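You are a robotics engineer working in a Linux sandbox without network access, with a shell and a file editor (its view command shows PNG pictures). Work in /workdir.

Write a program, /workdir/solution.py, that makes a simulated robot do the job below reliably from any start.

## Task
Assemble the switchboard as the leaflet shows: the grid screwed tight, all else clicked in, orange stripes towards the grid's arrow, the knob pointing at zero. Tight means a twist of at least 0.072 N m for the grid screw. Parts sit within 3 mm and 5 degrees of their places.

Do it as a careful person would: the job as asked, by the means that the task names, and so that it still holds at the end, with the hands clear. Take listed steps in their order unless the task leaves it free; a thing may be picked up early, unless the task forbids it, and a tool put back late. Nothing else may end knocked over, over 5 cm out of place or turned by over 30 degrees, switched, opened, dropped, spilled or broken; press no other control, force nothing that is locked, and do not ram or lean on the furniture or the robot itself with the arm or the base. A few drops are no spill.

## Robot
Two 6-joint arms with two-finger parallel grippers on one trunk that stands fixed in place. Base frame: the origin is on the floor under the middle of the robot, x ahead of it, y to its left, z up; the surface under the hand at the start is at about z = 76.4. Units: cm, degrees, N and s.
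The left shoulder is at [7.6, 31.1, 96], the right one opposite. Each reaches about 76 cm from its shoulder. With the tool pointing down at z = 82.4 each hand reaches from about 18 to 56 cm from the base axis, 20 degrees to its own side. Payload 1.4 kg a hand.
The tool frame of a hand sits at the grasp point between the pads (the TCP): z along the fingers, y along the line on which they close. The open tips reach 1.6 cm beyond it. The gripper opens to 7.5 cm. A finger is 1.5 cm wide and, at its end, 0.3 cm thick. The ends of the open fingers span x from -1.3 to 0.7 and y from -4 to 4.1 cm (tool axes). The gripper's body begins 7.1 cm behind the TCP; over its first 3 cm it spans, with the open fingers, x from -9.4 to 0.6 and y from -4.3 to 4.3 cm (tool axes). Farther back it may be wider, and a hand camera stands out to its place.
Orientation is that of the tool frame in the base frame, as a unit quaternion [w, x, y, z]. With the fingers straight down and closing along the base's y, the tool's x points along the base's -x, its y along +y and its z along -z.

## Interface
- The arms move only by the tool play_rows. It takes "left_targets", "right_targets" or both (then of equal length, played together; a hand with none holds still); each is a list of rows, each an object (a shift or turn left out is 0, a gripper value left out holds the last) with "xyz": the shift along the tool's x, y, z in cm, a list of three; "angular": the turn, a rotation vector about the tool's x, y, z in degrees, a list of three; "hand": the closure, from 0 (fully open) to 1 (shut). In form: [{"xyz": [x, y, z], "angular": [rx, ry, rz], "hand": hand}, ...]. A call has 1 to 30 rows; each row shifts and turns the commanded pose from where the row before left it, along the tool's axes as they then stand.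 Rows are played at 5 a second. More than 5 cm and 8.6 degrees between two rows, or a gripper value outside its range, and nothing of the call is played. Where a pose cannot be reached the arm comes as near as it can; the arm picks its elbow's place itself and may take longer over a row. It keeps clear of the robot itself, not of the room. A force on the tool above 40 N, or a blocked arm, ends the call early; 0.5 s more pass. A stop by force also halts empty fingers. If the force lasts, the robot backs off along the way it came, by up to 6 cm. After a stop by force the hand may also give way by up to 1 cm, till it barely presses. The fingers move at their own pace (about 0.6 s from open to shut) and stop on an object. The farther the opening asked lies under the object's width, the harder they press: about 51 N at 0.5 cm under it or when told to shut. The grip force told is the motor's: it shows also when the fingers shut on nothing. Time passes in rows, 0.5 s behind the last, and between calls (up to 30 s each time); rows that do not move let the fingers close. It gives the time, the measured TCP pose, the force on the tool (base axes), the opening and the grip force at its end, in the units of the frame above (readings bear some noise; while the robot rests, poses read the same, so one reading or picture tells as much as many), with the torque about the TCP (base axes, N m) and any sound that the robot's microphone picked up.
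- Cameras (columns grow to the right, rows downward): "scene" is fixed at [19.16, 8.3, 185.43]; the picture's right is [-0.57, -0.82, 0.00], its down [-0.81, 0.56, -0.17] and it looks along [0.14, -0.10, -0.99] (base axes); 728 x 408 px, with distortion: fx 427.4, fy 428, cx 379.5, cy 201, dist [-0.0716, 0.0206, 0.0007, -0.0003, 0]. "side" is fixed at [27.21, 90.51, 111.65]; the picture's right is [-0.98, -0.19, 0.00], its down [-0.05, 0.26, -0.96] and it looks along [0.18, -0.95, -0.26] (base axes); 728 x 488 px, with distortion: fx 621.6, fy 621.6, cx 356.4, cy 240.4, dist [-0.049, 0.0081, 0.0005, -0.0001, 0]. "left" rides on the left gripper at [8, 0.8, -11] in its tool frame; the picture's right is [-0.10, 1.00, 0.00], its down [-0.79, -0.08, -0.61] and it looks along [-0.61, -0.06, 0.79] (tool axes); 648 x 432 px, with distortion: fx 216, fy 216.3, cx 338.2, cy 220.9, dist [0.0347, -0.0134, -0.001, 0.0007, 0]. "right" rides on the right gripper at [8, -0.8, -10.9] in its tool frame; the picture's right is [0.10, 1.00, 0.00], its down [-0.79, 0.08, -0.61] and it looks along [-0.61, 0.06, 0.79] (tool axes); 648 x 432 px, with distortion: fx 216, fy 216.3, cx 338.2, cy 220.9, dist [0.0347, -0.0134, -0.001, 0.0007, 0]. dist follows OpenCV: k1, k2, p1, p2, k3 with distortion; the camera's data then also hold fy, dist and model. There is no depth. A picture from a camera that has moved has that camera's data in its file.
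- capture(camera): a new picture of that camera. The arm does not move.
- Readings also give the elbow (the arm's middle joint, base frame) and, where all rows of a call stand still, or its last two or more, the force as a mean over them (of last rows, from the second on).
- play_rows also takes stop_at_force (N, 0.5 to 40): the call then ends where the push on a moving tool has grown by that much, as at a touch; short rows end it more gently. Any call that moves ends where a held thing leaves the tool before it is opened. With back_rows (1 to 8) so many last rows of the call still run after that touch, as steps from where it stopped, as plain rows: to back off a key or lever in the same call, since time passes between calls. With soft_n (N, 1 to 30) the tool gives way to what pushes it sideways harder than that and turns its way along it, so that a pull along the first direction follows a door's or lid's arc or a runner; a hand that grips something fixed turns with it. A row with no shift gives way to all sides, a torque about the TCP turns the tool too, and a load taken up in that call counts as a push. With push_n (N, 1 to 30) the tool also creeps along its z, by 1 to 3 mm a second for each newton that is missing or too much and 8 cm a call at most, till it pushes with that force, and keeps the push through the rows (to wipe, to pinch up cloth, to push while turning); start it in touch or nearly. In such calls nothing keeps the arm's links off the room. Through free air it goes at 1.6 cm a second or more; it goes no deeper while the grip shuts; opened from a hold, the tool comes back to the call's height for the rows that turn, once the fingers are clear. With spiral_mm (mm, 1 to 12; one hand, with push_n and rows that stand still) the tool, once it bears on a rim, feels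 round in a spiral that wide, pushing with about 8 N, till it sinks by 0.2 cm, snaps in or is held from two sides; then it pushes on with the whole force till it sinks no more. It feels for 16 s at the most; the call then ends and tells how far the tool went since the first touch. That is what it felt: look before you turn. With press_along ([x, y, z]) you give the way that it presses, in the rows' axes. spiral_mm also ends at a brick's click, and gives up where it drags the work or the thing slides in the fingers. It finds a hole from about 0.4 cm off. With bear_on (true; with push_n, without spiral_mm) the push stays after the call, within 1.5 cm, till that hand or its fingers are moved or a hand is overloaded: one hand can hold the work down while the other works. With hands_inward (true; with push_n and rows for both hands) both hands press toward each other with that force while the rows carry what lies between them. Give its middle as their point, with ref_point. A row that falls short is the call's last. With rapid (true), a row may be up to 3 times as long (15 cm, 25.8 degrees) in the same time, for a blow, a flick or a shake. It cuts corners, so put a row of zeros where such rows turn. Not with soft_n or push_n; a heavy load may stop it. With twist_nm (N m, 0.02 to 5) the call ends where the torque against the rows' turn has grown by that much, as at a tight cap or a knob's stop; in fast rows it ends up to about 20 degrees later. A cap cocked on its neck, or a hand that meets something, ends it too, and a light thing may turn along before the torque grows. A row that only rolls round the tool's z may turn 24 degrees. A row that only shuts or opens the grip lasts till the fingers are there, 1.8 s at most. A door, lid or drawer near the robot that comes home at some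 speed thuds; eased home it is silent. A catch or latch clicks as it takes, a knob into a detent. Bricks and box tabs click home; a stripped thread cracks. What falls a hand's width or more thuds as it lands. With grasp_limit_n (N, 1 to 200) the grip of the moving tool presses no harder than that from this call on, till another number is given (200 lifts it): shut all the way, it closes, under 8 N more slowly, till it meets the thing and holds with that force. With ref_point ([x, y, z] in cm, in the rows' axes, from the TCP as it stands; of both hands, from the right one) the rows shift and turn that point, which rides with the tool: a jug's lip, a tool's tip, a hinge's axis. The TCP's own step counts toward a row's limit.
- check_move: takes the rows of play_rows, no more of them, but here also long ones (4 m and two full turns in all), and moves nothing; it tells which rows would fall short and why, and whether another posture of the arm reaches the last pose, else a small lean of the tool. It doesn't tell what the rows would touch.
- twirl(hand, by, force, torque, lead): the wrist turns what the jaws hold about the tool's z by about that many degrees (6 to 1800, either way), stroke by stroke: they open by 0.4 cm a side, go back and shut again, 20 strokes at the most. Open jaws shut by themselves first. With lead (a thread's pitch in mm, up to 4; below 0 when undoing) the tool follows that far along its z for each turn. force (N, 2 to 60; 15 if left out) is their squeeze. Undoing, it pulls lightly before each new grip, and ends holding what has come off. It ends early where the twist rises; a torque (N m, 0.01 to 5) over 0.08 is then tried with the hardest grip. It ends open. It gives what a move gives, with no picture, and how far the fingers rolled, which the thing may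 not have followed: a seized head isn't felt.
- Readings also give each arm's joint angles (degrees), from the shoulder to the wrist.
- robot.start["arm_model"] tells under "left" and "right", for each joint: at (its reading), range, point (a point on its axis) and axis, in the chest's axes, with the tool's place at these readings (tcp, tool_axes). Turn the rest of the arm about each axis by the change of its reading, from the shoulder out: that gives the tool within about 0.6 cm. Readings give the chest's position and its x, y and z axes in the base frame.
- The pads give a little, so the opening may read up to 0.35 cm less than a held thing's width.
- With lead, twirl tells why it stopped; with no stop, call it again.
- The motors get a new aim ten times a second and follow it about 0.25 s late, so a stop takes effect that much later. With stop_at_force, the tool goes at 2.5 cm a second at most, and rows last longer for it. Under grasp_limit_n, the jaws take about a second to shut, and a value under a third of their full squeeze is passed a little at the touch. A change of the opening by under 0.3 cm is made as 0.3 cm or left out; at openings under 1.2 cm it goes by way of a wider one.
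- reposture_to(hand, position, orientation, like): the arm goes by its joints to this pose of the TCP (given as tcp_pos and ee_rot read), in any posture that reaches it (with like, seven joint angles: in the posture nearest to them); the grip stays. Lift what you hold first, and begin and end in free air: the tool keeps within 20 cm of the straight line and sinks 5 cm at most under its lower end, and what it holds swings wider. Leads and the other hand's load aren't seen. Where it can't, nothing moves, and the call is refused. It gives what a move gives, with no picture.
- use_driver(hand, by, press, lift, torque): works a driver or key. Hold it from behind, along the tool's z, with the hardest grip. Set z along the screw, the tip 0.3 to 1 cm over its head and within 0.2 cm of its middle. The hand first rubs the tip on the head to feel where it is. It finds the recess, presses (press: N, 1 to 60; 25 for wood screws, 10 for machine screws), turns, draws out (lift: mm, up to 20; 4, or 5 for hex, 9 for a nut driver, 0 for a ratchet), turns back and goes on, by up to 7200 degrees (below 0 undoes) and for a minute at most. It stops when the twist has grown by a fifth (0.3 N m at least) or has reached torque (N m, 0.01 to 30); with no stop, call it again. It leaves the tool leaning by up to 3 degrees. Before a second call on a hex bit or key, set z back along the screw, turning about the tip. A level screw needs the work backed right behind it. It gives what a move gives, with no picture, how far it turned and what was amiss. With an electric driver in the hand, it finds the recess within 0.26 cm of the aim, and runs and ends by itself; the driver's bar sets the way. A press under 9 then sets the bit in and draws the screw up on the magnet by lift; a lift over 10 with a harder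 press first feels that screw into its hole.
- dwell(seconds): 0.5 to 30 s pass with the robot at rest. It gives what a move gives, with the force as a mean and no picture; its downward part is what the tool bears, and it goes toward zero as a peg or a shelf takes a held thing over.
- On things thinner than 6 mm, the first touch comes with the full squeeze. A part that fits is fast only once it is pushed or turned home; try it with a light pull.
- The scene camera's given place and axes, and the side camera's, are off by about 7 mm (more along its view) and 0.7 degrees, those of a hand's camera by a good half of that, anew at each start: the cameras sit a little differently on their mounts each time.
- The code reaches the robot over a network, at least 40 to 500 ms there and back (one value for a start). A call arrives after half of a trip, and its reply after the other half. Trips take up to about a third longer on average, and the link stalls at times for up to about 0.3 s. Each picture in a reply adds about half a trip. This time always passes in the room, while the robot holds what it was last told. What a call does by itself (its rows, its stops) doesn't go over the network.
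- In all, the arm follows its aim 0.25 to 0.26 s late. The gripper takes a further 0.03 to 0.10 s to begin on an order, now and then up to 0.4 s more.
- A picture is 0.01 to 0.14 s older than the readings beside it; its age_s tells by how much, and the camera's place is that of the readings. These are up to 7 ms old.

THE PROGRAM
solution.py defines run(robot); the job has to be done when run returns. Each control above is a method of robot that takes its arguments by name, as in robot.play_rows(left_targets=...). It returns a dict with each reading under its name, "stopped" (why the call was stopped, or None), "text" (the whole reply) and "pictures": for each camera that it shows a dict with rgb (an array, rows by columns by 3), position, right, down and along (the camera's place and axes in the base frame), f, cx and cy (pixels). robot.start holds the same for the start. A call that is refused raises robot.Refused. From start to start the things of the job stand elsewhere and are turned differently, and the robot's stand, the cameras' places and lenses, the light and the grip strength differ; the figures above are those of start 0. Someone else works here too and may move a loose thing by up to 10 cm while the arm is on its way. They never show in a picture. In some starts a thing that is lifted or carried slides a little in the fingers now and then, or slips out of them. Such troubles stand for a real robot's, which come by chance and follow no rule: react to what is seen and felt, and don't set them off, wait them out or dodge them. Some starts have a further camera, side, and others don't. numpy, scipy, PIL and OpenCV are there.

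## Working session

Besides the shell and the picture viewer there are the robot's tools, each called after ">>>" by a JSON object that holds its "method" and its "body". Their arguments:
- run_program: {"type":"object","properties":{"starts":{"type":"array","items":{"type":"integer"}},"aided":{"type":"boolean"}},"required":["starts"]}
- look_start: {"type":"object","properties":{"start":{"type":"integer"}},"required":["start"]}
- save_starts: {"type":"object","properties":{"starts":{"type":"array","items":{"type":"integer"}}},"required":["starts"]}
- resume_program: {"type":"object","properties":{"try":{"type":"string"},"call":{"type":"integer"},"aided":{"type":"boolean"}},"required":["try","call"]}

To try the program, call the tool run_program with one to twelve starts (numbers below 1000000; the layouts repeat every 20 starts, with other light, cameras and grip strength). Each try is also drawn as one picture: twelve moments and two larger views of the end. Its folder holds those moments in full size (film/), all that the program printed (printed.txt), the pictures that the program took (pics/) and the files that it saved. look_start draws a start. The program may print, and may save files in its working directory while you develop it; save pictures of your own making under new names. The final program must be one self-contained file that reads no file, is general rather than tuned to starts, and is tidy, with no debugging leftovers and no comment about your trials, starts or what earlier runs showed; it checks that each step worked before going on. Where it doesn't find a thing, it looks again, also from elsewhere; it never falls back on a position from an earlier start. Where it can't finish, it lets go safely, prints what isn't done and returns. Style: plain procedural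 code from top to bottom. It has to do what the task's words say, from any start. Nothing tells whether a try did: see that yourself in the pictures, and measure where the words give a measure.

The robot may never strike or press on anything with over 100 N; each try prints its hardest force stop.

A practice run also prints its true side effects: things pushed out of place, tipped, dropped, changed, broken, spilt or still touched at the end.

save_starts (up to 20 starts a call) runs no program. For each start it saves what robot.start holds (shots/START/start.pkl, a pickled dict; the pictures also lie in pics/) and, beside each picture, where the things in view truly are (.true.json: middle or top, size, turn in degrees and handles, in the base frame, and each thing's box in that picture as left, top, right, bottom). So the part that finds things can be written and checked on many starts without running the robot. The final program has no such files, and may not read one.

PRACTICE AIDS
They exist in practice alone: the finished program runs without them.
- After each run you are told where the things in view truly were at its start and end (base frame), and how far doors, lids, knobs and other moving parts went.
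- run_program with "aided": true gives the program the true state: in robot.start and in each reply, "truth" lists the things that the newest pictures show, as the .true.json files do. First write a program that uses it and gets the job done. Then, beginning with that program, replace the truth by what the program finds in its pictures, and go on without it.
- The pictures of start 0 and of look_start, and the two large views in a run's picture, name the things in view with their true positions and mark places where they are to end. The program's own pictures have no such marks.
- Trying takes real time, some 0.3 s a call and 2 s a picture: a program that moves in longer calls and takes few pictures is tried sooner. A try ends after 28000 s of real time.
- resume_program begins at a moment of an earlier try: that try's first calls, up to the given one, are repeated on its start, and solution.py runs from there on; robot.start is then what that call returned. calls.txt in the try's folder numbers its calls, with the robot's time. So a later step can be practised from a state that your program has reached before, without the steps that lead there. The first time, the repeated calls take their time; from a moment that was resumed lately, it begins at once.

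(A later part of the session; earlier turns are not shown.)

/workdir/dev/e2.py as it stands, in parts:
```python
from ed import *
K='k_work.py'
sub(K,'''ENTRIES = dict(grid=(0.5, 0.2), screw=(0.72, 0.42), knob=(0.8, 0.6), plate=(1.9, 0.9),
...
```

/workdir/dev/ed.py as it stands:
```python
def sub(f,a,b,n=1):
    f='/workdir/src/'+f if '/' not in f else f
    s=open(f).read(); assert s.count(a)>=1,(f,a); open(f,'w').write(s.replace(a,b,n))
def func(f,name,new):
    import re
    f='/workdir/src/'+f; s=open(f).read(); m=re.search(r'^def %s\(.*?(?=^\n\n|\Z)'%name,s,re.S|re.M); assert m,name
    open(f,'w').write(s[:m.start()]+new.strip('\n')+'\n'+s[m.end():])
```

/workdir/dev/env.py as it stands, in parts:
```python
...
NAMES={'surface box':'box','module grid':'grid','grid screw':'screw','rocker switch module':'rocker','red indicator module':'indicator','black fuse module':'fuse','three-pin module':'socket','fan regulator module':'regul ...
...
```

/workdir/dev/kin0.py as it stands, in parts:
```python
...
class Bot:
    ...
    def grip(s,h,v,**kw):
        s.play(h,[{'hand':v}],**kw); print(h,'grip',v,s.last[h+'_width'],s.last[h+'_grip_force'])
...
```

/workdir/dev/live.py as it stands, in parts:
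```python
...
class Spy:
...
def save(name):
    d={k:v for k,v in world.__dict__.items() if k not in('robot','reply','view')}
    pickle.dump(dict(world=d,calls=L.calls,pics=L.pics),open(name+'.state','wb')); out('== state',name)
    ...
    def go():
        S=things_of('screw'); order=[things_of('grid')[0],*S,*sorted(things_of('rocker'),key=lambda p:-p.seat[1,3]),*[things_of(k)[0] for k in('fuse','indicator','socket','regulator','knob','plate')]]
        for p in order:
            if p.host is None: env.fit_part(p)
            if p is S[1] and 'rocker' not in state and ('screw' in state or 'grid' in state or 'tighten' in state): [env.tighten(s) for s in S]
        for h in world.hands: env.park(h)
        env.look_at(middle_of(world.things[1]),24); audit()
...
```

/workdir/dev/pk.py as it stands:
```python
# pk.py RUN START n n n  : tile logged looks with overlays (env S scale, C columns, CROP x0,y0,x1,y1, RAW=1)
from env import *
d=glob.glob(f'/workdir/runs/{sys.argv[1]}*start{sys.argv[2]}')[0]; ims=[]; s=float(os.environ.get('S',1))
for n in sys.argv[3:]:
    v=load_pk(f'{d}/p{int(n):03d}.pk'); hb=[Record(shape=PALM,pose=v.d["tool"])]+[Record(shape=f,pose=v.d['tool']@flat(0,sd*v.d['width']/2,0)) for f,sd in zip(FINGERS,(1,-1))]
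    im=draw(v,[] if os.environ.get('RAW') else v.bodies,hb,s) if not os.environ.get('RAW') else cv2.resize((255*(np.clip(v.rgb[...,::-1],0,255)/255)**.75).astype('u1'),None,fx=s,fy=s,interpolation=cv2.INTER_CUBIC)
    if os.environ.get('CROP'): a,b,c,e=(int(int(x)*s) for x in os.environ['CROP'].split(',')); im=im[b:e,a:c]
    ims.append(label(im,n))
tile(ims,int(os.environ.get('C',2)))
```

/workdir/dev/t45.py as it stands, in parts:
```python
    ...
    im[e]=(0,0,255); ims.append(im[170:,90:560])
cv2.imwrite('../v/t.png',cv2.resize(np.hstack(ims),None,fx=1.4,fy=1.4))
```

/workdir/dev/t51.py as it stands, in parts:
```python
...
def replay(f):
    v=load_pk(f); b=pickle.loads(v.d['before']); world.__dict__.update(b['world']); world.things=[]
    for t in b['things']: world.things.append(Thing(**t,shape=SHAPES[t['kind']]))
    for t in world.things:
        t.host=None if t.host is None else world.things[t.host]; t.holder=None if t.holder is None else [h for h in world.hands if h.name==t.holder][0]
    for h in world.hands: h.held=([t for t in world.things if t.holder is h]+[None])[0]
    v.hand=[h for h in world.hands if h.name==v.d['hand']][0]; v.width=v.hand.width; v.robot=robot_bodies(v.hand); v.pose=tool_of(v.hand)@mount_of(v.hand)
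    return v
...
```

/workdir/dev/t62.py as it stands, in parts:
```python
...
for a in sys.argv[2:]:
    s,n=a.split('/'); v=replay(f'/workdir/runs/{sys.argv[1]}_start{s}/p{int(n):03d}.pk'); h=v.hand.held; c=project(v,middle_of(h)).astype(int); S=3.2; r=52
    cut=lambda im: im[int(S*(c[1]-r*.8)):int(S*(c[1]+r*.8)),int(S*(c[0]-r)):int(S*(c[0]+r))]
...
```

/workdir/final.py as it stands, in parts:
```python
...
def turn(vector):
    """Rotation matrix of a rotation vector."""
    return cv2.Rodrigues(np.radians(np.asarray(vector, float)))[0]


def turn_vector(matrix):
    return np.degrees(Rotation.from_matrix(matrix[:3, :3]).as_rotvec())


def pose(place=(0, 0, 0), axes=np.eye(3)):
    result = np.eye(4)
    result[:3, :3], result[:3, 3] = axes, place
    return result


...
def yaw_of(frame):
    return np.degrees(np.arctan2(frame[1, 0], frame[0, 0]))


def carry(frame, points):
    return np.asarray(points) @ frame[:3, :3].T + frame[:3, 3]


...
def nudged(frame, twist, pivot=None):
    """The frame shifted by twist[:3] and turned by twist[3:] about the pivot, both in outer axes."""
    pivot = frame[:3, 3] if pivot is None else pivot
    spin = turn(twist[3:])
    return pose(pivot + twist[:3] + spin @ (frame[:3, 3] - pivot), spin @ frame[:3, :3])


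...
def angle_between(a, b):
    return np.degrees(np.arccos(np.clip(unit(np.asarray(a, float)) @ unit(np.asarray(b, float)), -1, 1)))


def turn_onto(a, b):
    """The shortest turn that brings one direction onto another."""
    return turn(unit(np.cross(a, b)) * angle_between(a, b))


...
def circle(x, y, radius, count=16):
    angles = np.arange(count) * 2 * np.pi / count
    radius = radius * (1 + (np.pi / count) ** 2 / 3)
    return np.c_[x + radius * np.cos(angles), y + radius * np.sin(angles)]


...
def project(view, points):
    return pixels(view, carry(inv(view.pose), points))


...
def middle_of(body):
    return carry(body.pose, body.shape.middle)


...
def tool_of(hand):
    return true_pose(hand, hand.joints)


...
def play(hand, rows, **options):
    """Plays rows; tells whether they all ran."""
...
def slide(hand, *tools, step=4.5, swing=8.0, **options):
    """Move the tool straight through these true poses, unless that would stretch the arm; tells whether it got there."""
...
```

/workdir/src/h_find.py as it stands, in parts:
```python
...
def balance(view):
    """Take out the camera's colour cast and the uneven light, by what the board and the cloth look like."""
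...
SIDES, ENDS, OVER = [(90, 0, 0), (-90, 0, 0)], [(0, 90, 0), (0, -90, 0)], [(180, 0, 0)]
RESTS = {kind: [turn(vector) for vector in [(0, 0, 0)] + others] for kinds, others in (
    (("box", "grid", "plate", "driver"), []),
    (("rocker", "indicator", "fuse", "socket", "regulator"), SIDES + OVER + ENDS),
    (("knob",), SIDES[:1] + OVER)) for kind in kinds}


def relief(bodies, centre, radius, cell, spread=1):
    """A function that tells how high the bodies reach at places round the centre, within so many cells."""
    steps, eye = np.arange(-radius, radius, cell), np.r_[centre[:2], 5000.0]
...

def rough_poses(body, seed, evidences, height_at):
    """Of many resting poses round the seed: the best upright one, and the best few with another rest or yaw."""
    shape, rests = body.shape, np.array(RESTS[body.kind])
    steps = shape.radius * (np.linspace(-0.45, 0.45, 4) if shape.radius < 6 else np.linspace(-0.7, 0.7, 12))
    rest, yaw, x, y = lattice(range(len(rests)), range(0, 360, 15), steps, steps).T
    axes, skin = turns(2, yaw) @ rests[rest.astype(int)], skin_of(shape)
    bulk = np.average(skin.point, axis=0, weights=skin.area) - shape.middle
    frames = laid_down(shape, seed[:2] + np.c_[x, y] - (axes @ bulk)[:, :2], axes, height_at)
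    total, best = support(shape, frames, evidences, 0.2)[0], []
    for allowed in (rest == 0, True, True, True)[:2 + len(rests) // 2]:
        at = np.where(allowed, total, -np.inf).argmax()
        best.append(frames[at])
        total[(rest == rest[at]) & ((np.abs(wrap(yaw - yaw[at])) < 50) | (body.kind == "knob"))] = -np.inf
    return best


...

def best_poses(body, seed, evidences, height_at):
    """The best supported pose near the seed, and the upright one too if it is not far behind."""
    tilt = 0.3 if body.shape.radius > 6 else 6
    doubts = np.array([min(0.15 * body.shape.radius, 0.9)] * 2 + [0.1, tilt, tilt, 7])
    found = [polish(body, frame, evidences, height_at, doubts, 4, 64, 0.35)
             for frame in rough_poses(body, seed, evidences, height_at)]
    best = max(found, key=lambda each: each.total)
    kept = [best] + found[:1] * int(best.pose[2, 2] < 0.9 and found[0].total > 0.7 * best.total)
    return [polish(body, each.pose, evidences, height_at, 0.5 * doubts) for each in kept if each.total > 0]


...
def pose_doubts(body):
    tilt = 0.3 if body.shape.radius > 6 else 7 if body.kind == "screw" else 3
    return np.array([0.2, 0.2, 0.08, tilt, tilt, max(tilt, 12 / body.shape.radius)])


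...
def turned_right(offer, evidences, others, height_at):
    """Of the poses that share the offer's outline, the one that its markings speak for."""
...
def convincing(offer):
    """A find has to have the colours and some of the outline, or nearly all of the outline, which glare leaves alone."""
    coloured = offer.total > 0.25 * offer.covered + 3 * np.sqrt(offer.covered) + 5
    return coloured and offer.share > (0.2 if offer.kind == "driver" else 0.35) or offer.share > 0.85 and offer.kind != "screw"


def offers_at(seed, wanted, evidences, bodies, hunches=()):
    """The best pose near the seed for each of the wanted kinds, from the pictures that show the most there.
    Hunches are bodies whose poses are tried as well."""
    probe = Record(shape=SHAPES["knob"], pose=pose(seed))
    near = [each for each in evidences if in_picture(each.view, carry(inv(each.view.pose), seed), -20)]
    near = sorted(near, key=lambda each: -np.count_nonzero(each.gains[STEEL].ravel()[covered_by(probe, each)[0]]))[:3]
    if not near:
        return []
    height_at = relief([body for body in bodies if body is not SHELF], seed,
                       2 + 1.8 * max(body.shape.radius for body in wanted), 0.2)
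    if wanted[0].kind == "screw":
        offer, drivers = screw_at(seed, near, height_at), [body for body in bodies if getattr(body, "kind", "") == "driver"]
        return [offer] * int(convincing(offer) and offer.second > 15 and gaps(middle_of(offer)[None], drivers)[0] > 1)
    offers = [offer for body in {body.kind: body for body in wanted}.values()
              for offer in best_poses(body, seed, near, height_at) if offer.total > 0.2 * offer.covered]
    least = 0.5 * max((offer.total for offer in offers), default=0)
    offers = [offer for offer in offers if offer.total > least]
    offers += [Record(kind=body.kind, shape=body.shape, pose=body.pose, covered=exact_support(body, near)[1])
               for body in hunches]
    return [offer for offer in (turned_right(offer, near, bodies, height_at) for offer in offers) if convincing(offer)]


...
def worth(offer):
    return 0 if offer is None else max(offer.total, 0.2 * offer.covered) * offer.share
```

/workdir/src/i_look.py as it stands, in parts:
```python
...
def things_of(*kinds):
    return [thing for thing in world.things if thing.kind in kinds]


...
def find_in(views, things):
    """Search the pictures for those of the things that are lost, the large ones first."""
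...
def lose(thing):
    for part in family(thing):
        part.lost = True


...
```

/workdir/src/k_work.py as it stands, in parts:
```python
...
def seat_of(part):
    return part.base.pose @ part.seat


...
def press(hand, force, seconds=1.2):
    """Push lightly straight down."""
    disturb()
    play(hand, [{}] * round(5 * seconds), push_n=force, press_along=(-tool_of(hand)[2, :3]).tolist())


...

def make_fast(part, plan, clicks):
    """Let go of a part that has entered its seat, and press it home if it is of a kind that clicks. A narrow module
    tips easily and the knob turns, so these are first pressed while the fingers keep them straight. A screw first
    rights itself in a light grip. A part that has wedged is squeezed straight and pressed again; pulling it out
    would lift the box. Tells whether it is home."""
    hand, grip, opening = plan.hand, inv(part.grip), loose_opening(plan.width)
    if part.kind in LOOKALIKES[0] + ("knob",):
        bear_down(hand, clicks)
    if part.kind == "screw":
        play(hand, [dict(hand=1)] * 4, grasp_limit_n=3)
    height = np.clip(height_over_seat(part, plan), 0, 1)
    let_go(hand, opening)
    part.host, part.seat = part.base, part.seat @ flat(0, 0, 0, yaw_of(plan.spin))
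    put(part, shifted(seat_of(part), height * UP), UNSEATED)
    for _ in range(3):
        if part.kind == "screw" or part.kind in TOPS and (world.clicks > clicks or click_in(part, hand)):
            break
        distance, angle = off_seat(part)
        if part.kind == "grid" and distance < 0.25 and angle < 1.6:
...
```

```bash
cd /workdir/dev; cat > /tmp/e1.py <<'E'
from ed import *
sub('k_work.py','''def make_fast(part, plan, clicks):
    """Let go of a part that has entered its seat, and press it home if it is of a kind that clicks. A narrow module
    tips easily and the knob turns, so these are first pressed while the fingers keep them straight. A screw first
    rights itself in a light grip. A part that has wedged is squeezed straight and pressed again; pulling it out
    would lift the box. Tells whether it is home."""''','''def stand_up(screw, plan):
    """Right a screw that went in aslant, under a light push, or it may jump out when it is let go. Its tip is drawn
    back a little meanwhile, since the push has bent it forward."""
    tool, swing = tool_of(plan.hand), turn_vector(turn_onto(plan.spin[:3, 2], UP))
    if norm(swing) > 3:
        upright = nudged(tool, np.r_[0, 0, 0, seat_of(screw)[:3, :3] @ swing], screw.pose[:3, 3] - 0.7 * UP)
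        slide(plan.hand, upright, swing=1.7, push_n=4, press_along=(-tool[2, :3]).tolist())
        press(plan.hand, 4, 0.6)


def make_fast(part, plan, clicks):
    """Let go of a part that has entered its seat, and press it home if it is of a kind that clicks. A narrow module
    tips easily and the knob turns, so these are first pressed while the fingers keep them straight. A part that has
    wedged is squeezed straight and pressed again; pulling it out would lift the box. Tells whether it is home."""''')
sub('k_work.py','''        play(hand, [dict(hand=1)] * 4, grasp_limit_n=3)
''','''        stand_up(part, plan)
''')
E
PYTHONPATH=. python3 /tmp/e1.py; sed -i "s/    wrapf('play',after=lambda r,h,rows,\*\*k:k.get('grasp_limit_n')==3.*/    wrapf('stand_up',after=lambda r,s,p:(out('stood',p.hand.width,'tilt %.1f'%angle_between(s.pose[:3,2],UP)),screw_truth('stood')),nest=False)/" live.py; grep -n stand_up live.py; cd ..; ./fn nudged turn_onto note_joints put set_holder twist_between; cat src/i_look.py
```

```text
113:    wrapf('stand_up',after=lambda r,s,p:(out('stood',p.hand.width,'tilt %.1f'%angle_between(s.pose[:3,2],UP)),screw_truth('stood')),nest=False)
def nudged(frame, twist, pivot=None):
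    """The frame shifted by twist[:3] and turned by twist[3:] about the pivot, both in outer axes."""
    pivot = frame[:3, 3] if pivot is None else pivot
    spin = turn(twist[3:])
    return pose(pivot + twist[:3] + spin @ (frame[:3, 3] - pivot), spin @ frame[:3, :3])

def turn_onto(a, b):
    """The shortest turn that brings one direction onto another."""
    return turn(unit(np.cross(a, b)) * angle_between(a, b))

def note_joints(hand, joints):
    """The arm has moved: the changeable rest of its error fades, and what it holds goes along."""
    keep = np.exp(-norm((joints - hand.joints) * (1, 1, 1, 0.7, 0.7, 0.4)) / 25 - 0.02)
    rest = np.arange(len(world.doubt))[hand.slot][REST]
    hand.error[REST] *= keep
    world.doubt[rest] *= keep
    world.doubt[:, rest] *= keep
    world.doubt[rest, rest] += (1 - keep ** 2) * ERROR_DOUBT[REST] ** 2
    hand.joints = joints
    if hand.held is not None:
        hand.held.pose = tool_of(hand) @ hand.held.grip

def put(thing, frame, doubts):
    """Forget what was known of a thing's pose, but for how it sits in its host."""
    change, move = np.eye(len(world.doubt)), frame @ inv(thing.pose)
    parts = family(thing)
    for part in parts:
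        part.pose, part.lost = move @ part.pose, False
    for part in parts:
        change[part.slot, thing.slot] -= lever(middle_of(part) - middle_of(thing))
        if thing.host is not None:
            change[part.slot, thing.host.slot] = lever(middle_of(part) - middle_of(thing.host))
    world.doubt = change @ world.doubt @ change.T
    loosen(thing, doubts)

def set_holder(thing, hand):
    """From now on the thing rides with this hand, or with none."""
    tools = {each.name: tool_slopes(each) for each in world.hands}
    change = np.eye(len(world.doubt))
    change[thing.slot] = thing_slopes(thing, tools)
    if thing.holder is not None:
        thing.holder.held = None
    thing.holder = hand
    if hand is not None:
        tool = tool_of(hand)
        change[thing.slot] = both_axes(tool).T @ (change[thing.slot] - lever(middle_of(thing) - tool[:3, 3]) @ tools[hand.name])
        hand.held, thing.grip = thing, inv(tool) @ thing.pose
    world.doubt = change @ world.doubt @ change.T

def twist_between(a, b, point=(0, 0, 0)):
    """Shift of a point that rides on the frame, and the turn, that lead from a to b."""
    return np.r_[carry(b, point) - carry(a, point), turn_vector(b[:3, :3] @ a[:3, :3].T)]



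# ---------------------------------------------------------------- looking at things, and looking for them

LEVEL = np.array([1, 1, 0.1, 0.3, 0.3, 6])
SLIDE = np.array([0.8, 0.8, 0, 0, 0, 4])
SEATED = np.array([0.05, 0.05, 0.03, 0.3, 0.3, 0.5])
UNSEATED = np.array([0.12, 0.12, 0.25, 2, 2, 0.8])
SLIP = np.array([0.8, 0.04, 0.5, 1.5, 7, 1.5])
LOOKALIKES = (("rocker", "indicator", "fuse"), ("socket", "regulator"))
OVERVIEW = ((0, 4), (-2, 27), (-12, -8), (-8, -28), (8, -18))


def things_of(*kinds):
    return [thing for thing in world.things if thing.kind in kinds]


def find_board(views):
    """The pose of the rectangle of the board's size that is the most wood-coloured against its surroundings."""
    x, y = np.meshgrid(np.arange(-5, 95, 0.5), np.arange(-75, 75, 0.5), indexing="ij")
    points, yellows, counts = np.stack([x, y, np.full_like(x, BOARD_Z)], -1), 0, 0.2
    for view in views:
        colour, rays = np.log(sample(view.rgb, project(view, points)) + 6), points - view.pose[:3, 3]
        shown, yellow = in_picture(view, carry(inv(view.pose), points)), colour[..., 1] - colour[..., 2]
        if len(views) > 1:
            unhidden = cast(view.robot, view.pose[:3, 3], rays.reshape(-1, 3))[0] > 1
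            shown &= (unit(rays)[..., 2] < -0.4) & unhidden.reshape(x.shape)
        cloth = np.percentile(yellow[shown], 25) if len(views) == 1 else TONES[2 * PAINT["cloth"], 2]
        yellows, counts = yellows + shown * (np.clip(yellow - cloth, 0, 0.24) - 0.12), counts + shown
    x_near, y_near = np.meshgrid(*[np.arange(-46, 46.1, 0.5)] * 2, indexing="ij")
    best = []
    for yaw in np.arange(-20, 20.1, 0.5):
        along = np.stack([x_near, y_near], -1) @ turn((0, 0, yaw))[:2, :2]
        out = (np.abs(along) - SHAPES["board"].high[:2]).max(-1)
        mask = np.clip(-out, -0.5, 0.5) * np.where(out > -3, out < 2.5, 0.15)
        score = cv2.filter2D(np.float32(yellows / counts), -1, np.float32(mask), borderType=cv2.BORDER_CONSTANT)
        best.append((score.max(), x.ravel()[score.argmax()], y.ravel()[score.argmax()], BOARD_Z, yaw))
    score, *place = max(best)
    return flat(*place) if score > 25 else None


def found_share(view, group):
    """Fit a group of things to the picture: for each the count of edge points and the share of them that was found."""
    return dict(zip(group, zip(*fit_things(view, group)))) if group else {}


def overall(shares):
    count, share = np.reshape(list(shares), (-1, 2)).T
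    return count.sum(), count @ share / max(count.sum(), 1)


def fit_afresh(view, group):
    """Fit a group that shows poorly, as it is and as if it had slid more and more, and keep the best, or none.
    In the fingers a part slides sooner than it tips."""
    memory, outcomes, root = remember(), [], group[0]
    for slack in (0, 0.4, 1, 2.4)[:3 + (root.holder is not None)]:
        restore(memory)
        if root.holder is None:
            loosen(root, slack * (SLIDE if root.kind in ("board", "box") else 0.8 * LEVEL))
        else:
            loosen(root, SLIP * np.repeat((min(slack, 1), slack ** 2 / 6), 3))
        for part in group[1:]:
            loosen(part, 0.12 * slack * LEVEL)
        shares = found_share(view, group)
        outcomes.append((overall(shares.values())[1] - 0.13 * np.sqrt(slack), shares, remember()))
        if outcomes[-1][0] > 0.66:
            break
    score, shares, state = max(outcomes, key=lambda outcome: outcome[0])
    restore(state if score > 0.42 else memory)
    return shares if score > 0.42 else {thing: (count, 0) for thing, (count, _) in shares.items()}


def agreement(view, groups):
    """The mean share of edges found, over the groups at rest that show well; None unless there are several."""
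    counts = [overall(view.shares[thing] for thing in group) for group in groups if group[0].holder is None]
    shares = [share for count, share in counts if count >= 30]
    return np.mean(shares) if len(shares) > 1 else None


def doubt_arm(view, groups, memory):
    """Where most things show off their places at once, try whether the arm's error has been misjudged instead.

    Returns the state from before the picture, with more doubt of the arm if that explains the picture."""
    before, shares, after = agreement(view, groups), view.shares, remember()
    view.all_off = before is not None and before < 0.5
    for slack in (0.25, 0.6) if view.all_off else ():
        restore(memory)
        world.doubt[view.hand.slot, view.hand.slot] += np.diag((slack * ERROR_DOUBT) ** 2)
        doubtful, view.shares = remember(), found_share(view, list(shares))
        if (agreement(view, groups) or 0) > max(0.6, before + 0.2):
            return doubtful
    restore(after)
    view.shares = shares
    return memory


def refine(view, ignore=()):
    """Refine all poses by a picture. view.seen and view.missed list what showed as it should, and what did not."""
    things = [thing for thing in scenery(ignore)[:-3]
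              if thing.holder in (None, view.hand) and thing.kind not in ("driver", "screw")]
    groups = [[thing for thing in family(root) if thing in things] for root in things if root.host is None]
    for root, *_ in groups:
        loosen(root, 0.015 * LEVEL if root.holder is None else 0.06 * SLIP)
    memory, view.shares = remember(), found_share(view, things)
    memory = doubt_arm(view, groups, memory)
    counts = [overall(view.shares[thing] for thing in group) for group in groups]
    poor = [(count, group) for group, (count, share) in zip(groups, counts) if count >= 8 and share < 0.64
            or any(view.shares[thing][0] > 150 and view.shares[thing][1] < 0.6 for thing in group)]
    if poor:
        restore(memory)
        view.shares.update(found_share(view, [thing for thing in things if not any(thing in group for _, group in poor)]))
    for count, group in sorted(poor, key=lambda each: -each[0]):
        if count >= 45 or group[0].holder is not None:
            view.shares.update(fit_afresh(view, group))
    view.seen = [thing for thing, (count, share) in view.shares.items() if count >= 8 and share > 0.38]
    view.missed = [thing for thing, (count, share) in view.shares.items() if count >= 30 and share <= 0.38]


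def look(hand, ignore=()):
    """Take a picture and refine by it. If all seems off, the arm may still have been settling: look once more."""
    view = take_view(hand)
    memory = remember()
    refine(view, ignore)
    if view.all_off:
        restore(memory)
        play(hand, [{}] * 3)
        view = take_view(hand)
        refine(view, ignore)
    return view


def look_at(point, distance, earlier=(), ignore=()):
    """Bring a camera to where it sees the point, unlike the earlier views if it can, and look."""
    lines, offers = [unit(point - view.pose[:3, 3]) for view in earlier], []
    for hand in world.hands:
        cost, tool = viewpoint(hand, point, distance, lines)
        cost += 0.8 * hand.parked + norm(point - hand.shoulder[:3, 3]) / 12 + 5 * (hand.held is not None)
        offers.append((cost, hand, tool))
    _, hand, tool = min(offers, key=lambda offer: offer[0])
    if tool is not None:
        travel(hand, tool, None if hand.held else FULL_OPENING)
    view = look(hand, ignore)
    balance(view)
    return view


def whole(thing):
    """A thing and all that sits in it, as one body."""
    parts = family(thing)
    shape = thing.shape if len(parts) == 1 else solid(*[
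        piece(carry(inv(thing.pose) @ part.pose, each.corners), list(PAINTS)[each.paint])
        for part in parts for each in part.shape.pieces])
    return Record(kind=thing.kind, shape=shape, thing=thing)


def take_find(thing, offer):
    """Box and plate look the same either way round; they count as facing the way they did."""
    flip = thing.kind in ("box", "plate") and offer.pose[:3, 0] @ thing.pose[:3, 0] < 0
    put(thing, offer.pose @ flat(0, 0, 0, 180 * flip), 0.7 * pose_doubts(offer))
    if thing.kind == "driver":
        thing.shape = offer.shape = DRIVER_WITH_BERTH


def find_in(views, things):
    """Search the pictures for those of the things that are lost, the large ones first."""
    fineness = dict(tones=[STEEL]) if things[0].kind == "screw" else dict(stride=2)
    evidences = [evidence(view, scenery(), **fineness) for view in views]
    for kinds in (["box"], ["grid"], ["plate"], ["driver"], sum(LOOKALIKES, ()), ["knob"], ["screw"]):
        wanted = [whole(thing) for thing in things if thing.lost and thing.kind in kinds]
        if wanted:
            seeds = [seed for seed in seeds_of(wanted, evidences, len(wanted) + 7)
                     if all(norm(seed[:2] - dud[:2]) > wanted[0].shape.radius for dud in wanted[0].thing.duds)]
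            for body, offer in search(wanted, evidences, scenery(), seeds):
                take_find(body.thing, offer)
                explain(evidences, offer)
    return not any(thing.lost and thing.kind != "driver" for thing in things)


def lose(thing):
    for part in family(thing):
        part.lost = True


def seek(things, near=None):
    """Look for things: round a point first, then all over the board, then from close by."""
    board, tiny = world.things[0], things[0].kind == "screw"
    for thing in things:
        lose(thing)
    tours = [([carry(board.pose, (*spot, 0)) for spot in OVERVIEW], 29)] * (not tiny)
    tours += [([carry(board.pose, (x, y, 0)) for y in ys], 20)
              for x, ys in ((14, (10, -6, -22)), (-2, (-30, -14, 2)), (-16, (2, -16, -34)), (6, (20, 34)), (-14, (34, 18)))]
    if near is not None:
        tours = [([near, near], 18 if tiny else 26)] * 2 + tours
    earlier = []
    for points, distance in tours:
        for point in points:
            earlier.append(look_at(point, distance, earlier if point is near else ()))
        if find_in(earlier[-max(len(points), 4):], things):
            return True
    return False


def inspect(thing):
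    """Look at a loose thing closely from two sides and settle how it lies. Tells whether it is there."""
    views, middle, body = [], middle_of(thing), whole(thing)
    for _ in range(2):
        views.append(look_at(middle, 14 + body.shape.radius, views, ignore=family(thing)))
    others, stride = scenery(family(thing)), 1 + (body.shape.radius > 6)
    evidences = [evidence(view, others, window_round(view, middle, body.shape.radius + 2.5), stride) for view in views]
    rivals = [Record(kind=kind, shape=SHAPES[kind]) for kinds in LOOKALIKES if thing.kind in kinds for kind in kinds]
    seeds = [seed for seed in seeds_of([body], evidences, 3 * (thing.kind == "screw")) if norm((seed - middle)[:2]) < 2.8]
    seed = min(seeds, key=lambda seed: norm(seed - middle), default=middle)
    offers = offers_at(seed, rivals or [body], evidences, others, [thing])
    best = max((offer for offer in offers if offer.kind == thing.kind), key=worth, default=None)
    rival = max(offers, key=lambda offer: offer.total * (1 if offer.kind == thing.kind else 0.93), default=None)
    if rival is not None and rival.kind != thing.kind:
        # Two modules have been taken for each other.
        loose = [other for other in things_of(rival.kind) if other.host is None]
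        if len(loose) == 1 and rival.share > 0.6:
            take_find(loose[0], rival)
        return False
    if best is None or best.share < 0.45 and best.total < 1.5 * best.covered:
        return False
    take_find(thing, best)
    return True


def sight(hand, part):
    """Look from where the hand is and refine the poses; tells whether the part shows about where it was thought."""
    world.view = view = look(hand)
    if part.kind != "screw":
        return part in view.seen
    balance(view)
    found = refit_screw(part, view)
    hidden, held = found.covered < 30, part.holder is not None
    if found.share > (0.65 if held else 0.5) and not hidden:
        part.pose, part.grip = found.pose, inv(tool_of(hand)) @ found.pose
    return found.share > 0.25 or hidden or held


def faces_right(part, view):
    """Whether the picture shows the part's markings where they are thought to be, rather than on another side."""
    balance(view)
    evidences = [evidence(view, scenery([part]), window_round(view, middle_of(part), part.shape.radius + 1))]
    totals = [exact_support(Record(shape=part.shape, pose=part.pose @ flat(0, 0, 0, yaw)), evidences)[0]
              for yaw in (0, *(range(20, 341, 20) if part.kind == "knob" else [180]))]
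    return part.kind not in VARIANTS or totals[0] > max(totals[1:]) - 10


def learn_arm(hand, point):
    """Learn how a hand's camera sits, and from pictures of the box near the point how its arm is off."""
    board, box = world.things[:2]
    views = []
    for distance in (25, 22, 24, 20, 26, 23):
        _, tool = viewpoint(hand, point, distance, [unit(point - view.pose[:3, 3]) for view in views])
        if tool is None or not travel(hand, tool, FULL_OPENING):
            continue
        hand.calibrated = hand.calibrated or calibrate_camera(hand)
        if box.lost:
            view = take_view(hand)
            balance(view)
            if find_in([view], [box]):
                put(box, flat(*box.pose[:2, 3], BOARD_Z, yaw_of(box.pose)), (2.5, 2.5, 0.02, 0.05, 0.05, 4))
                fit_things(view, [box])
        views.append(look(hand, [board]))
        if sum(box in view.seen for view in views) >= 3 and hand.calibrated:
            return True
    return False


def get_ready():
    """Find the board and the box, and get to know both arms. Tells whether that has worked."""
    for hand in world.hands:
        park(hand)
    frame = find_board([make_view(world.robot.capture(camera="scene")["pictures"]["scene"])])
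    for hand in world.hands:
        if frame is None:
            travel(hand, pointing((42, 0.3 * hand.shoulder[1, 3], 112), 0, -15), FULL_OPENING)
            frame = find_board([take_view(hand)])
    if frame is None:
        return False
    board, point = add_thing("board", frame, np.zeros(6)), carry(frame, (-5, 0, 0))
    for kind in ("box", "grid", "plate", "driver", "knob", "screw", "screw") + 3 * ("rocker",) + sum(LOOKALIKES, ()):
        add_thing(kind, frame, np.zeros(6)).lost = True
    for hand in sorted(world.hands, key=lambda hand: norm(hand.shoulder[:3, 3] - point)):
        if not learn_arm(hand, point) and not (find_box() and learn_arm(hand, middle_of(world.things[1]))):
            return False
    frame = find_board([look_at(carry(frame, (0, y, 0)), 29, ignore=[board]) for y in (-27, 0, 27)])
    put(board, board.pose if frame is None else frame, (0.6, 0.6, 0.01, 0.03, 0.03, 0.6))
    return True
```

```bash
cd /workdir; sed -n 1,200p runs/047_start156/log.txt | cut -c1-190 | sed -n 18,75p
```

```text
   76 c46     . p21 r  
   79 c48     . p22 r  
   79 c48   seek -> True
   79 c48      grid[44.9, 14.0, 78.8] yaw 4 tilt 0  TRUE d[-0.14  0.05  0.04] yaw 4 tilt 0
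   79 c48      plate[48.7, -35.9, 78.7] yaw 4 tilt 0  TRUE d[0.13 0.03 0.09] yaw 4 tilt 0
   79 c48      driver[45.9, -10.9, 79.0] yaw 3 tilt 1 
   79 c48      knob[35.3, -33.4, 78.2] yaw 90 tilt 3  TRUE d[ 0.06 -0.07 -0.06] yaw 94 tilt 0
   79 c48      rocker[30.6, 3.5, 79.0] yaw 3 tilt 1  TRUE d[-0.14 -0.09  0.02] yaw 4 tilt 0
   79 c48      rocker[30.2, 9.3, 79.0] yaw 3 tilt 1  TRUE d[-0.15 -0.11  0.02] yaw 4 tilt 0
   79 c48      rocker[29.8, 15.1, 79.0] yaw 3 tilt 1  TRUE d[-0.15 -0.1   0.04] yaw 4 tilt 0
   79 c48      rocker[29.4, 20.9, 79.0] yaw 3 tilt 1  TRUE d[-0.14 -0.12  0.07] yaw 4 tilt 0
   79 c48      indicator[20.9, -32.2, 78.1] yaw 33 tilt 90  TRUE d[ 0.16 -0.11  0.03] yaw -67 tilt 92
   79 c48      fuse[31.3, -27.7, 78.6] yaw -90 tilt 86  TRUE d[ 0.05 -0.03 -0.05] yaw 90 tilt 90
   79 c48      socket[24.4, -42.5, 78.7] yaw 145 tilt 2  TRUE d[ 0.17 -0.09  0.01] yaw 145 tilt 0
   79 c48      regulator[36.7, -40.2, 79.2] yaw 4 tilt 3  TRUE d[ 0.12 -0.05 -0.04] yaw 4 tilt 0
   79 c48   seek screw screw
  106 c50     . p23 r  
  108 c52     . p24 r  
  108 c52   seek -> True
  108 c52      screw[52.8, -23.5, 78.0] yaw 67 tilt 28  TRUE d[-0.38 -0.06 -0.4 ] yaw -41 tilt 78
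  108 c52      screw[56.0, -21.1, 77.7] yaw -62 tilt 76  TRUE d[-0.06  0.1  -0.  ] yaw 155 tilt 78
  108 c52   == state 52grid
  108 c52   FIT grid
  121 c55       . p25 l  
  125 c57       . p26 l  
  125 c57     inspect True grid[45.0, 13.9, 78.8] yaw 4 tilt 0  TRUE d[-0.13  0.    0.01] yaw 4 tilt 0
  125 c57     plan left HOME cost 1.4 tilt 12 hold 12 w1.3 open 2.9 pad [0.15 1.35] lean 0 away [0.  0.  3.5]
  130 c59       . p27 l  
  134 c61       . p28 l  
  141 c67       . p29 l gri:647/0.9 
  141 c67     take True w 1.3 g 56.6 slip [ 0.06 -0.   -0.06 -0.26 -0.1  -0.04]  TRUE d[-0.21 -0.09 -0.08] yaw 4 tilt 0
  144 c68         said: stopped in row 7 (left hand): the held thing left the tool
  144 c68         travel FAILED left
  144 c68       line_up False off [ 9.27  9.62 -2.78  0.23  0.17 -0.14]  TRUE d[1.92 7.02 1.73] yaw 5 tilt 13
  144 c68     put_home False off [ 9.27  9.62 -2.78  0.23  0.17 -0.14]  TRUE d[1.92 7.02 1.73] yaw 5 tilt 13
  144 c68     seek grid
  146 c70       . p30 l  
  149 c72       . p31 l  
  155 c74       afresh board [ 0.04 -1.02 -0.    0.    0.    0.06] 175/0.74
  155 c74       . p32 l  
  159 c76       . p33 l  
  169 c78       afresh board [-0.09  1.04 -0.   -0.   -0.   -0.03] 257/0.87
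  169 c78       . p34 l  
  172 c80       . p35 l  
  180 c83       . p36 r  
  183 c85       . p37 r  
  188 c87       . p38 r  
  198 c89       . p39 r  
  202 c91       . p40 r  
  205 c93       . p41 r  
  205 c93     seek -> True
  205 c93        grid[11.5, -24.2, 80.0] yaw -178 tilt 1  TRUE d[32.71 29.43  0.01] yaw 5 tilt 13
  205 c94       . p42 l box:48/0.0 MISSED box 
  205 c95       . p43 l box:48/0.0 MISSED box 
  205 c95     inspect False grid[11.5, -24.2, 80.0] yaw -178 tilt 1  TRUE d[32.71 29.42  0.01] yaw 5 tilt 13
  205 c95     seek grid
  216 c97       . p44 r  
  219 c99       . p45 r  
```

```bash
cd /workdir/dev; S=0.8 C=2 python3 pk.py 047 156 30 31 32 33
```

```text
(no output)
```

View /workdir/v/t.png

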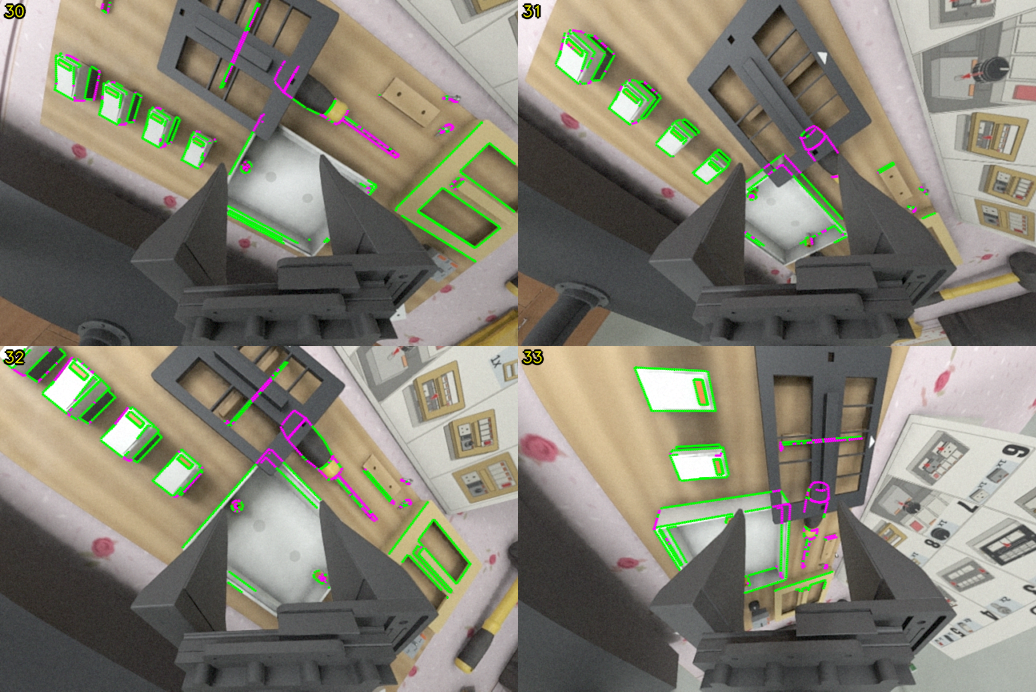

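```bash
cd /workdir/dev; cat > /tmp/e2.py <<'E'
from ed import *
sub('h_find.py','''    (("knob",), SIDES[:1] + OVER)) for kind in kinds}
''','''    (("knob",), SIDES[:1] + OVER)) for kind in kinds}

# A large part that has fallen may be propped up by another.
PROPPED = [turn(sign * np.array(vector)) for vector in ((11, 0, 0), (23, 0, 0), (0, 14, 0), (0, 30, 0)) for sign in (1, -1)]
''')
sub('h_find.py','''def rough_poses(body, seed, evidences, height_at):
    """Of many resting poses round the seed: the best upright one, and the best few with another rest or yaw."""
    shape, rests = body.shape, np.array(RESTS[body.kind])
''','''def rough_poses(body, seed, evidences, height_at, rests):
    """Of many resting poses round the seed: the best with the first rest, and the best few with another rest or yaw."""
    shape, rests = body.shape, np.array(rests)
''')
sub('h_find.py','''def best_poses(body, seed, evidences, height_at):
    """The best supported pose near the seed, and the upright one too if it is not far behind."""
    tilt = 0.3 if body.shape.radius > 6 else 6
''','''def best_poses(body, seed, evidences, height_at, propped=False):
    """The best supported pose near the seed, and the upright one too if it is not far behind."""
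    tilt = 0.3 if body.shape.radius > 6 and not propped else 6
''')
sub('h_find.py','''             for frame in rough_poses(body, seed, evidences, height_at)]''','''             for frame in rough_poses(body, seed, evidences, height_at, PROPPED if propped else RESTS[body.kind])]''')
sub('h_find.py','''    tilt = 0.3 if body.shape.radius > 6 else 7 if body.kind == "screw" else 3
    return np.array([0.2, 0.2, 0.08, tilt, tilt, max(tilt, 12 / body.shape.radius)])''','''    propped = body.kind in ("grid", "plate") and body.pose[2, 2] < 0.999
    tilt = 0.3 if body.shape.radius > 6 and not propped else 7 if body.kind == "screw" else 3
    return np.array([0.2, 0.2, 0.3 if propped else 0.08, tilt, tilt, max(tilt, 12 / body.shape.radius)])''')
sub('h_find.py','''    return [offer for offer in (turned_right(offer, near, bodies, height_at) for offer in offers) if convincing(offer)]
''','''    offers = [offer for offer in (turned_right(offer, near, bodies, height_at) for offer in offers) if convincing(offer)]
    if wanted[0].kind in ("grid", "plate") and not any(offer.share > 0.75 for offer in offers):
        least = 1.2 * max(map(worth, offers), default=0)
        propped = [turned_right(offer, near, bodies, height_at) for offer in best_poses(wanted[0], seed, near, height_at, True)
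                   if offer.total > 0.2 * offer.covered]
        offers += [offer for offer in propped if offer.share > 0.55 and worth(offer) > least and convincing(offer)]
    return offers
''')
E
PYTHONPATH=. python3 /tmp/e2.py; cat t70.py; cat t51.py | head -30
```

```text
# t70.py RUN START KIND n n : replay inspect (n = first of the two pictures)
from t51 import *
d=f'/workdir/runs/{sys.argv[1]}_start{sys.argv[2]}'
def views_of(d,ns):
    views=[]
    for n in ns:
        v=replay(f'{d}/p{int(n):03d}.pk'); v.pose=v.d['pose']; balance(v); views.append(v)
    for t in world.things: t.duds=[]
    return views,world.things[pickle.loads(views[0].d['before'])['ignore'][0]]
if __name__=='__main__':
  for n in sys.argv[3:]:
    views,thing=views_of(d,(int(n),int(n)+1)); it=iter(views); env.look_at=lambda *a,**k:next(it)
    old=env.offers_at
    def oa(seed,*a):
        r=old(seed,*a); print('  seed',seed[:2].round(1),[(o.kind[:3],middle_of(o).round(1).tolist(),round(angle_between(o.pose[:3,2],UP)),round(o.total),round(o.covered),round(o.share,2)) for o in r]); return r
    env.offers_at=oa; print(n,thing.kind,middle_of(thing),[t['centre'] for t in views[0].d['truth'] if NAMES.get(t['name'])==thing.kind]); print('  ->',env.inspect(thing)); env.offers_at=old
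# t51.py RUN START n.. : replay refine from the state before each picture
from env import *
import env
np.set_printoptions(suppress=True,precision=2,linewidth=200)
def replay(f):
    v=load_pk(f); b=pickle.loads(v.d['before']); world.__dict__.update(b['world']); world.things=[]
    for t in b['things']: world.things.append(Thing(**t,shape=SHAPES[t['kind']]))
    for t in world.things:
        t.host=None if t.host is None else world.things[t.host]; t.holder=None if t.holder is None else [h for h in world.hands if h.name==t.holder][0]
    for h in world.hands: h.held=([t for t in world.things if t.holder is h]+[None])[0]
    v.hand=[h for h in world.hands if h.name==v.d['hand']][0]; v.width=v.hand.width; v.robot=robot_bodies(v.hand); v.pose=tool_of(v.hand)@mount_of(v.hand)
    return v
if __name__=='__main__':
  for n in sys.argv[3:]:
    v=replay(f'/workdir/runs/{sys.argv[1]}_start{sys.argv[2]}/p{int(n):03d}.pk'); e=v.hand.error.copy(); p=v.pose; t0=time.time()
    refine(v); print(n,' '.join(f'{t.kind[:3]}:{c}/{s:.1f}' for t,(c,s) in v.shares.items() if c>8),twist_between(p,v.pose),(v.hand.error-e)[:6],'%.1fs'%(time.time()-t0))
```

```bash
cd /workdir/dev; cat > t103.py <<'E'
# t103.py RUN START KIND n.. : replay find_in on these pictures
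from t51 import *
d=f'/workdir/runs/{sys.argv[1]}_start{sys.argv[2]}'; views=[]
for n in sys.argv[4:]:
    v=replay(f'{d}/p{int(n):03d}.pk'); v.pose=v.d['pose']; balance(v); views.append(v)
for t in world.things: t.duds=[]
thing=things_of(sys.argv[3])[0]; lose(thing); old=env.offers_at
def oa(seed,*a):
    t0=time.time(); r=old(seed,*a); print('  seed',seed[:2].round(1),[(o.kind[:3],middle_of(o).round(1).tolist(),round(yaw_of(o.pose)),round(angle_between(o.pose[:3,2],UP)),round(o.total),round(o.covered),round(o.share,2)) for o in r],'%.1fs'%(time.time()-t0)); return r
env.offers_at=oa
print(env.find_in(views,[thing]),middle_of(thing),[(t['centre'],t['yaw'],t['tilt']) for t in views[0].d['truth'] if NAMES.get(t['name'])==thing.kind])
E
python3 t103.py 047 156 grid 30 31; python3 t103.py 047 156 grid 30 31 32 33;  python3 t103.py 047 156 grid 34 35 36 37
```

```text
  seed [45.2  7.6] [('gri', [44.4, 5.2, 80.1], 4, 13, 54400, 37104, np.float64(0.78))] 2.4s
True [44.37  5.24 80.07] [([44.4, 4.8, 80.0], -86.0, 13)]
  seed [46.4 11.6] [('gri', [44.4, 5.3, 80.0], 4, 13, 90210, 57148, np.float64(0.81))] 3.1s
True [44.36  5.25 80.04] [([44.4, 4.8, 80.0], -86.0, 13)]
  seed [45.2  4.8] [('gri', [44.3, 5.3, 80.1], 4, 13, 63928, 38596, np.float64(0.92))] 2.9s
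True [44.35  5.27 80.06] [([44.4, 4.8, 80.0], -86.0, 13)]
```

```bash
cd /workdir; grep -nE " c(14[5-9]|15[0-9]|16[0-4]) " runs/047_start146/log.txt | cut -c1-200; echo; grep -nE " c(9[5-9]|10[0-9]|11[0-6]) " runs/047_start155/log.txt | cut -c1-200
```

```text
104:  241 c147      . p47 r  
105:  243 c149      . p48 r  
106:  243 c149    inspect True screw[62.8, -1.9, 76.7] yaw -61 tilt 79  TRUE d[0.01 0.13 0.07] yaw -27 tilt 78
107:  243 c149    plan right stage cost 11.6 tilt 35 hold 44 w0.8 open 1.7 pad [0.33 1.42] lean 8 away [-1.66 -1.14  2.86] rest [ 42.29 -13.82  77.45] 78
108:  253 c152      . p49 r  
109:  253 c152      refit 0.56 cov 56 [ 0.18  0.01  0.14 -0.41 -0.14  9.24]
110:  254 c154      . p50 r  
111:  254 c154      refit 0.42 cov 50 [ 0.05  0.01  0.04 -0.33 -0.21  4.57]
112:  261 c160    take False w 1.7 g 0.1 moved [ 0.19  0.02  0.14 -0.41 -0.14  9.24]  TRUE d[ 0.99  0.97 -0.06] yaw -63 tilt 78
113:  265 c162      . p51 r box:30/0.4 

68:  222 c95         afresh rocker [ 0.   -0.2  -0.01 -0.01  0.02 -0.41] 68/0.81
69:  222 c95         . p39 r  
70:  222 c95       off_seat 0.11 0.4  TRUE d[0.01 0.03 0.01] yaw 0 tilt 0
71:  222 c95     put_home True off [ 0.  0. -0.  0. -0.  0.]  TRUE d[0.1  0.   0.06] yaw 0 tilt 0
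72:  222 c95   FIT grid -> True cpu 66
73:  222 c95   == state 95screw
74:  222 c95   FIT screw
75:  228 c97       . p40 r box:52/0.4 
76:  234 c99       . p41 r  
77:  234 c99     inspect True screw[72.0, -16.7, 77.7] yaw -80 tilt 64  TRUE d[-0.14 -0.12 -0.07] yaw 145 tilt 78
78:  234 c99     plan right stage cost 9.2 tilt 40 hold 52 w0.8 open 1.7 pad [0.52 1.42] lean 8 away [0.  0.  3.5] rest [42.09  5.09 77.45] 78
79:  247 c103      . p42 r  
80:  247 c103      refit 0.77 cov 110 [-0.14 -0.01 -0.01  0.2   0.21  5.33]
81:  249 c105      afresh board [ 0.04 -0.17 -0.   -0.    0.   -0.26] 106/0.65
82:  249 c105      . p43 r  
83:  249 c105      refit 0.73 cov 94 [-0.05 -0.15 -0.1  -0.29 -0.1  -0.72]
84:  257 c111    take False w 1.69 g 0.1 moved [-0.18 -0.16 -0.12 -0.1   0.12  4.61]  TRUE d[ 2.07  2.47 -0.85] yaw -81 tilt 78
85:  266 c114      . p44 r  
86:  267 c116      . p45 r  
87:  267 c116    inspect True screw[73.8, -14.5, 77.0] yaw -84 tilt 50  TRUE d[ 0.08  0.11 -0.28] yaw -81 tilt 78
88:  267 c116        plan NONE
89:  267 c116      plan NONE
90:  267 c116    plan NONE
```

```bash
cd /workdir/dev; cat pk.py | head -30; cat > t104.py <<'E'
# t104.py RUN START n.. : zoomed crops round the screw nearest to the picture's aim, with its estimated axis
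from t51 import *
from PIL import Image
tiles=[]
for a in sys.argv[2:]:
    s,n=a.split(':'); v=replay(f'/workdir/runs/{sys.argv[1]}_start{s}/p{int(n):03d}.pk'); v.pose=v.d['pose']
    S=[t[1] for t in v.d['things'] if t[0]=='screw']; P=min(S,key=lambda p:norm(project(v,p[:3,3])-(338,200))+1000*(p[2,3]>79.5))
    c=project(v,carry(P,(0,0,.8))).astype(int); R=int(os.environ.get('R',55)); Z=340//(2*R)+1
    im=np.pad(np.uint8(np.clip(v.rgb,0,255)),((R,R),(R,R),(0,0)))[c[1]:c[1]+2*R,c[0]:c[0]+2*R]; im=cv2.resize(im,(340,340),interpolation=cv2.INTER_CUBIC); k=340/(2*R)
    for z,col in((0,(255,0,0)),(1.6,(0,255,0))): cv2.circle(im,tuple(((project(v,carry(P,(0,0,z)))-c+R+.5)*k).astype(int).tolist()),2,col,-1)
    cv2.putText(im,a,(4,16),0,.5,(255,255,0),1); tiles.append(im)
tiles+=[tiles[0]*0]*(-len(tiles)%3)
Image.fromarray(np.vstack([np.hstack(tiles[i:i+3]) for i in range(0,len(tiles),3)])).save('../v/t.png')
E
python3 t104.py 047 146:47 146:49 146:50 155:41 155:42 155:43
```

```text
# pk.py RUN START n n n  : tile logged looks with overlays (env S scale, C columns, CROP x0,y0,x1,y1, RAW=1)
from env import *
d=glob.glob(f'/workdir/runs/{sys.argv[1]}*start{sys.argv[2]}')[0]; ims=[]; s=float(os.environ.get('S',1))
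for n in sys.argv[3:]:
    v=load_pk(f'{d}/p{int(n):03d}.pk'); hb=[Record(shape=PALM,pose=v.d["tool"])]+[Record(shape=f,pose=v.d['tool']@flat(0,sd*v.d['width']/2,0)) for f,sd in zip(FINGERS,(1,-1))]
    im=draw(v,[] if os.environ.get('RAW') else v.bodies,hb,s) if not os.environ.get('RAW') else cv2.resize((255*(np.clip(v.rgb[...,::-1],0,255)/255)**.75).astype('u1'),None,fx=s,fy=s,interpolation=cv2.INTER_CUBIC)
    if os.environ.get('CROP'): a,b,c,e=(int(int(x)*s) for x in os.environ['CROP'].split(',')); im=im[b:e,a:c]
    ims.append(label(im,n))
tile(ims,int(os.environ.get('C',2)))
```

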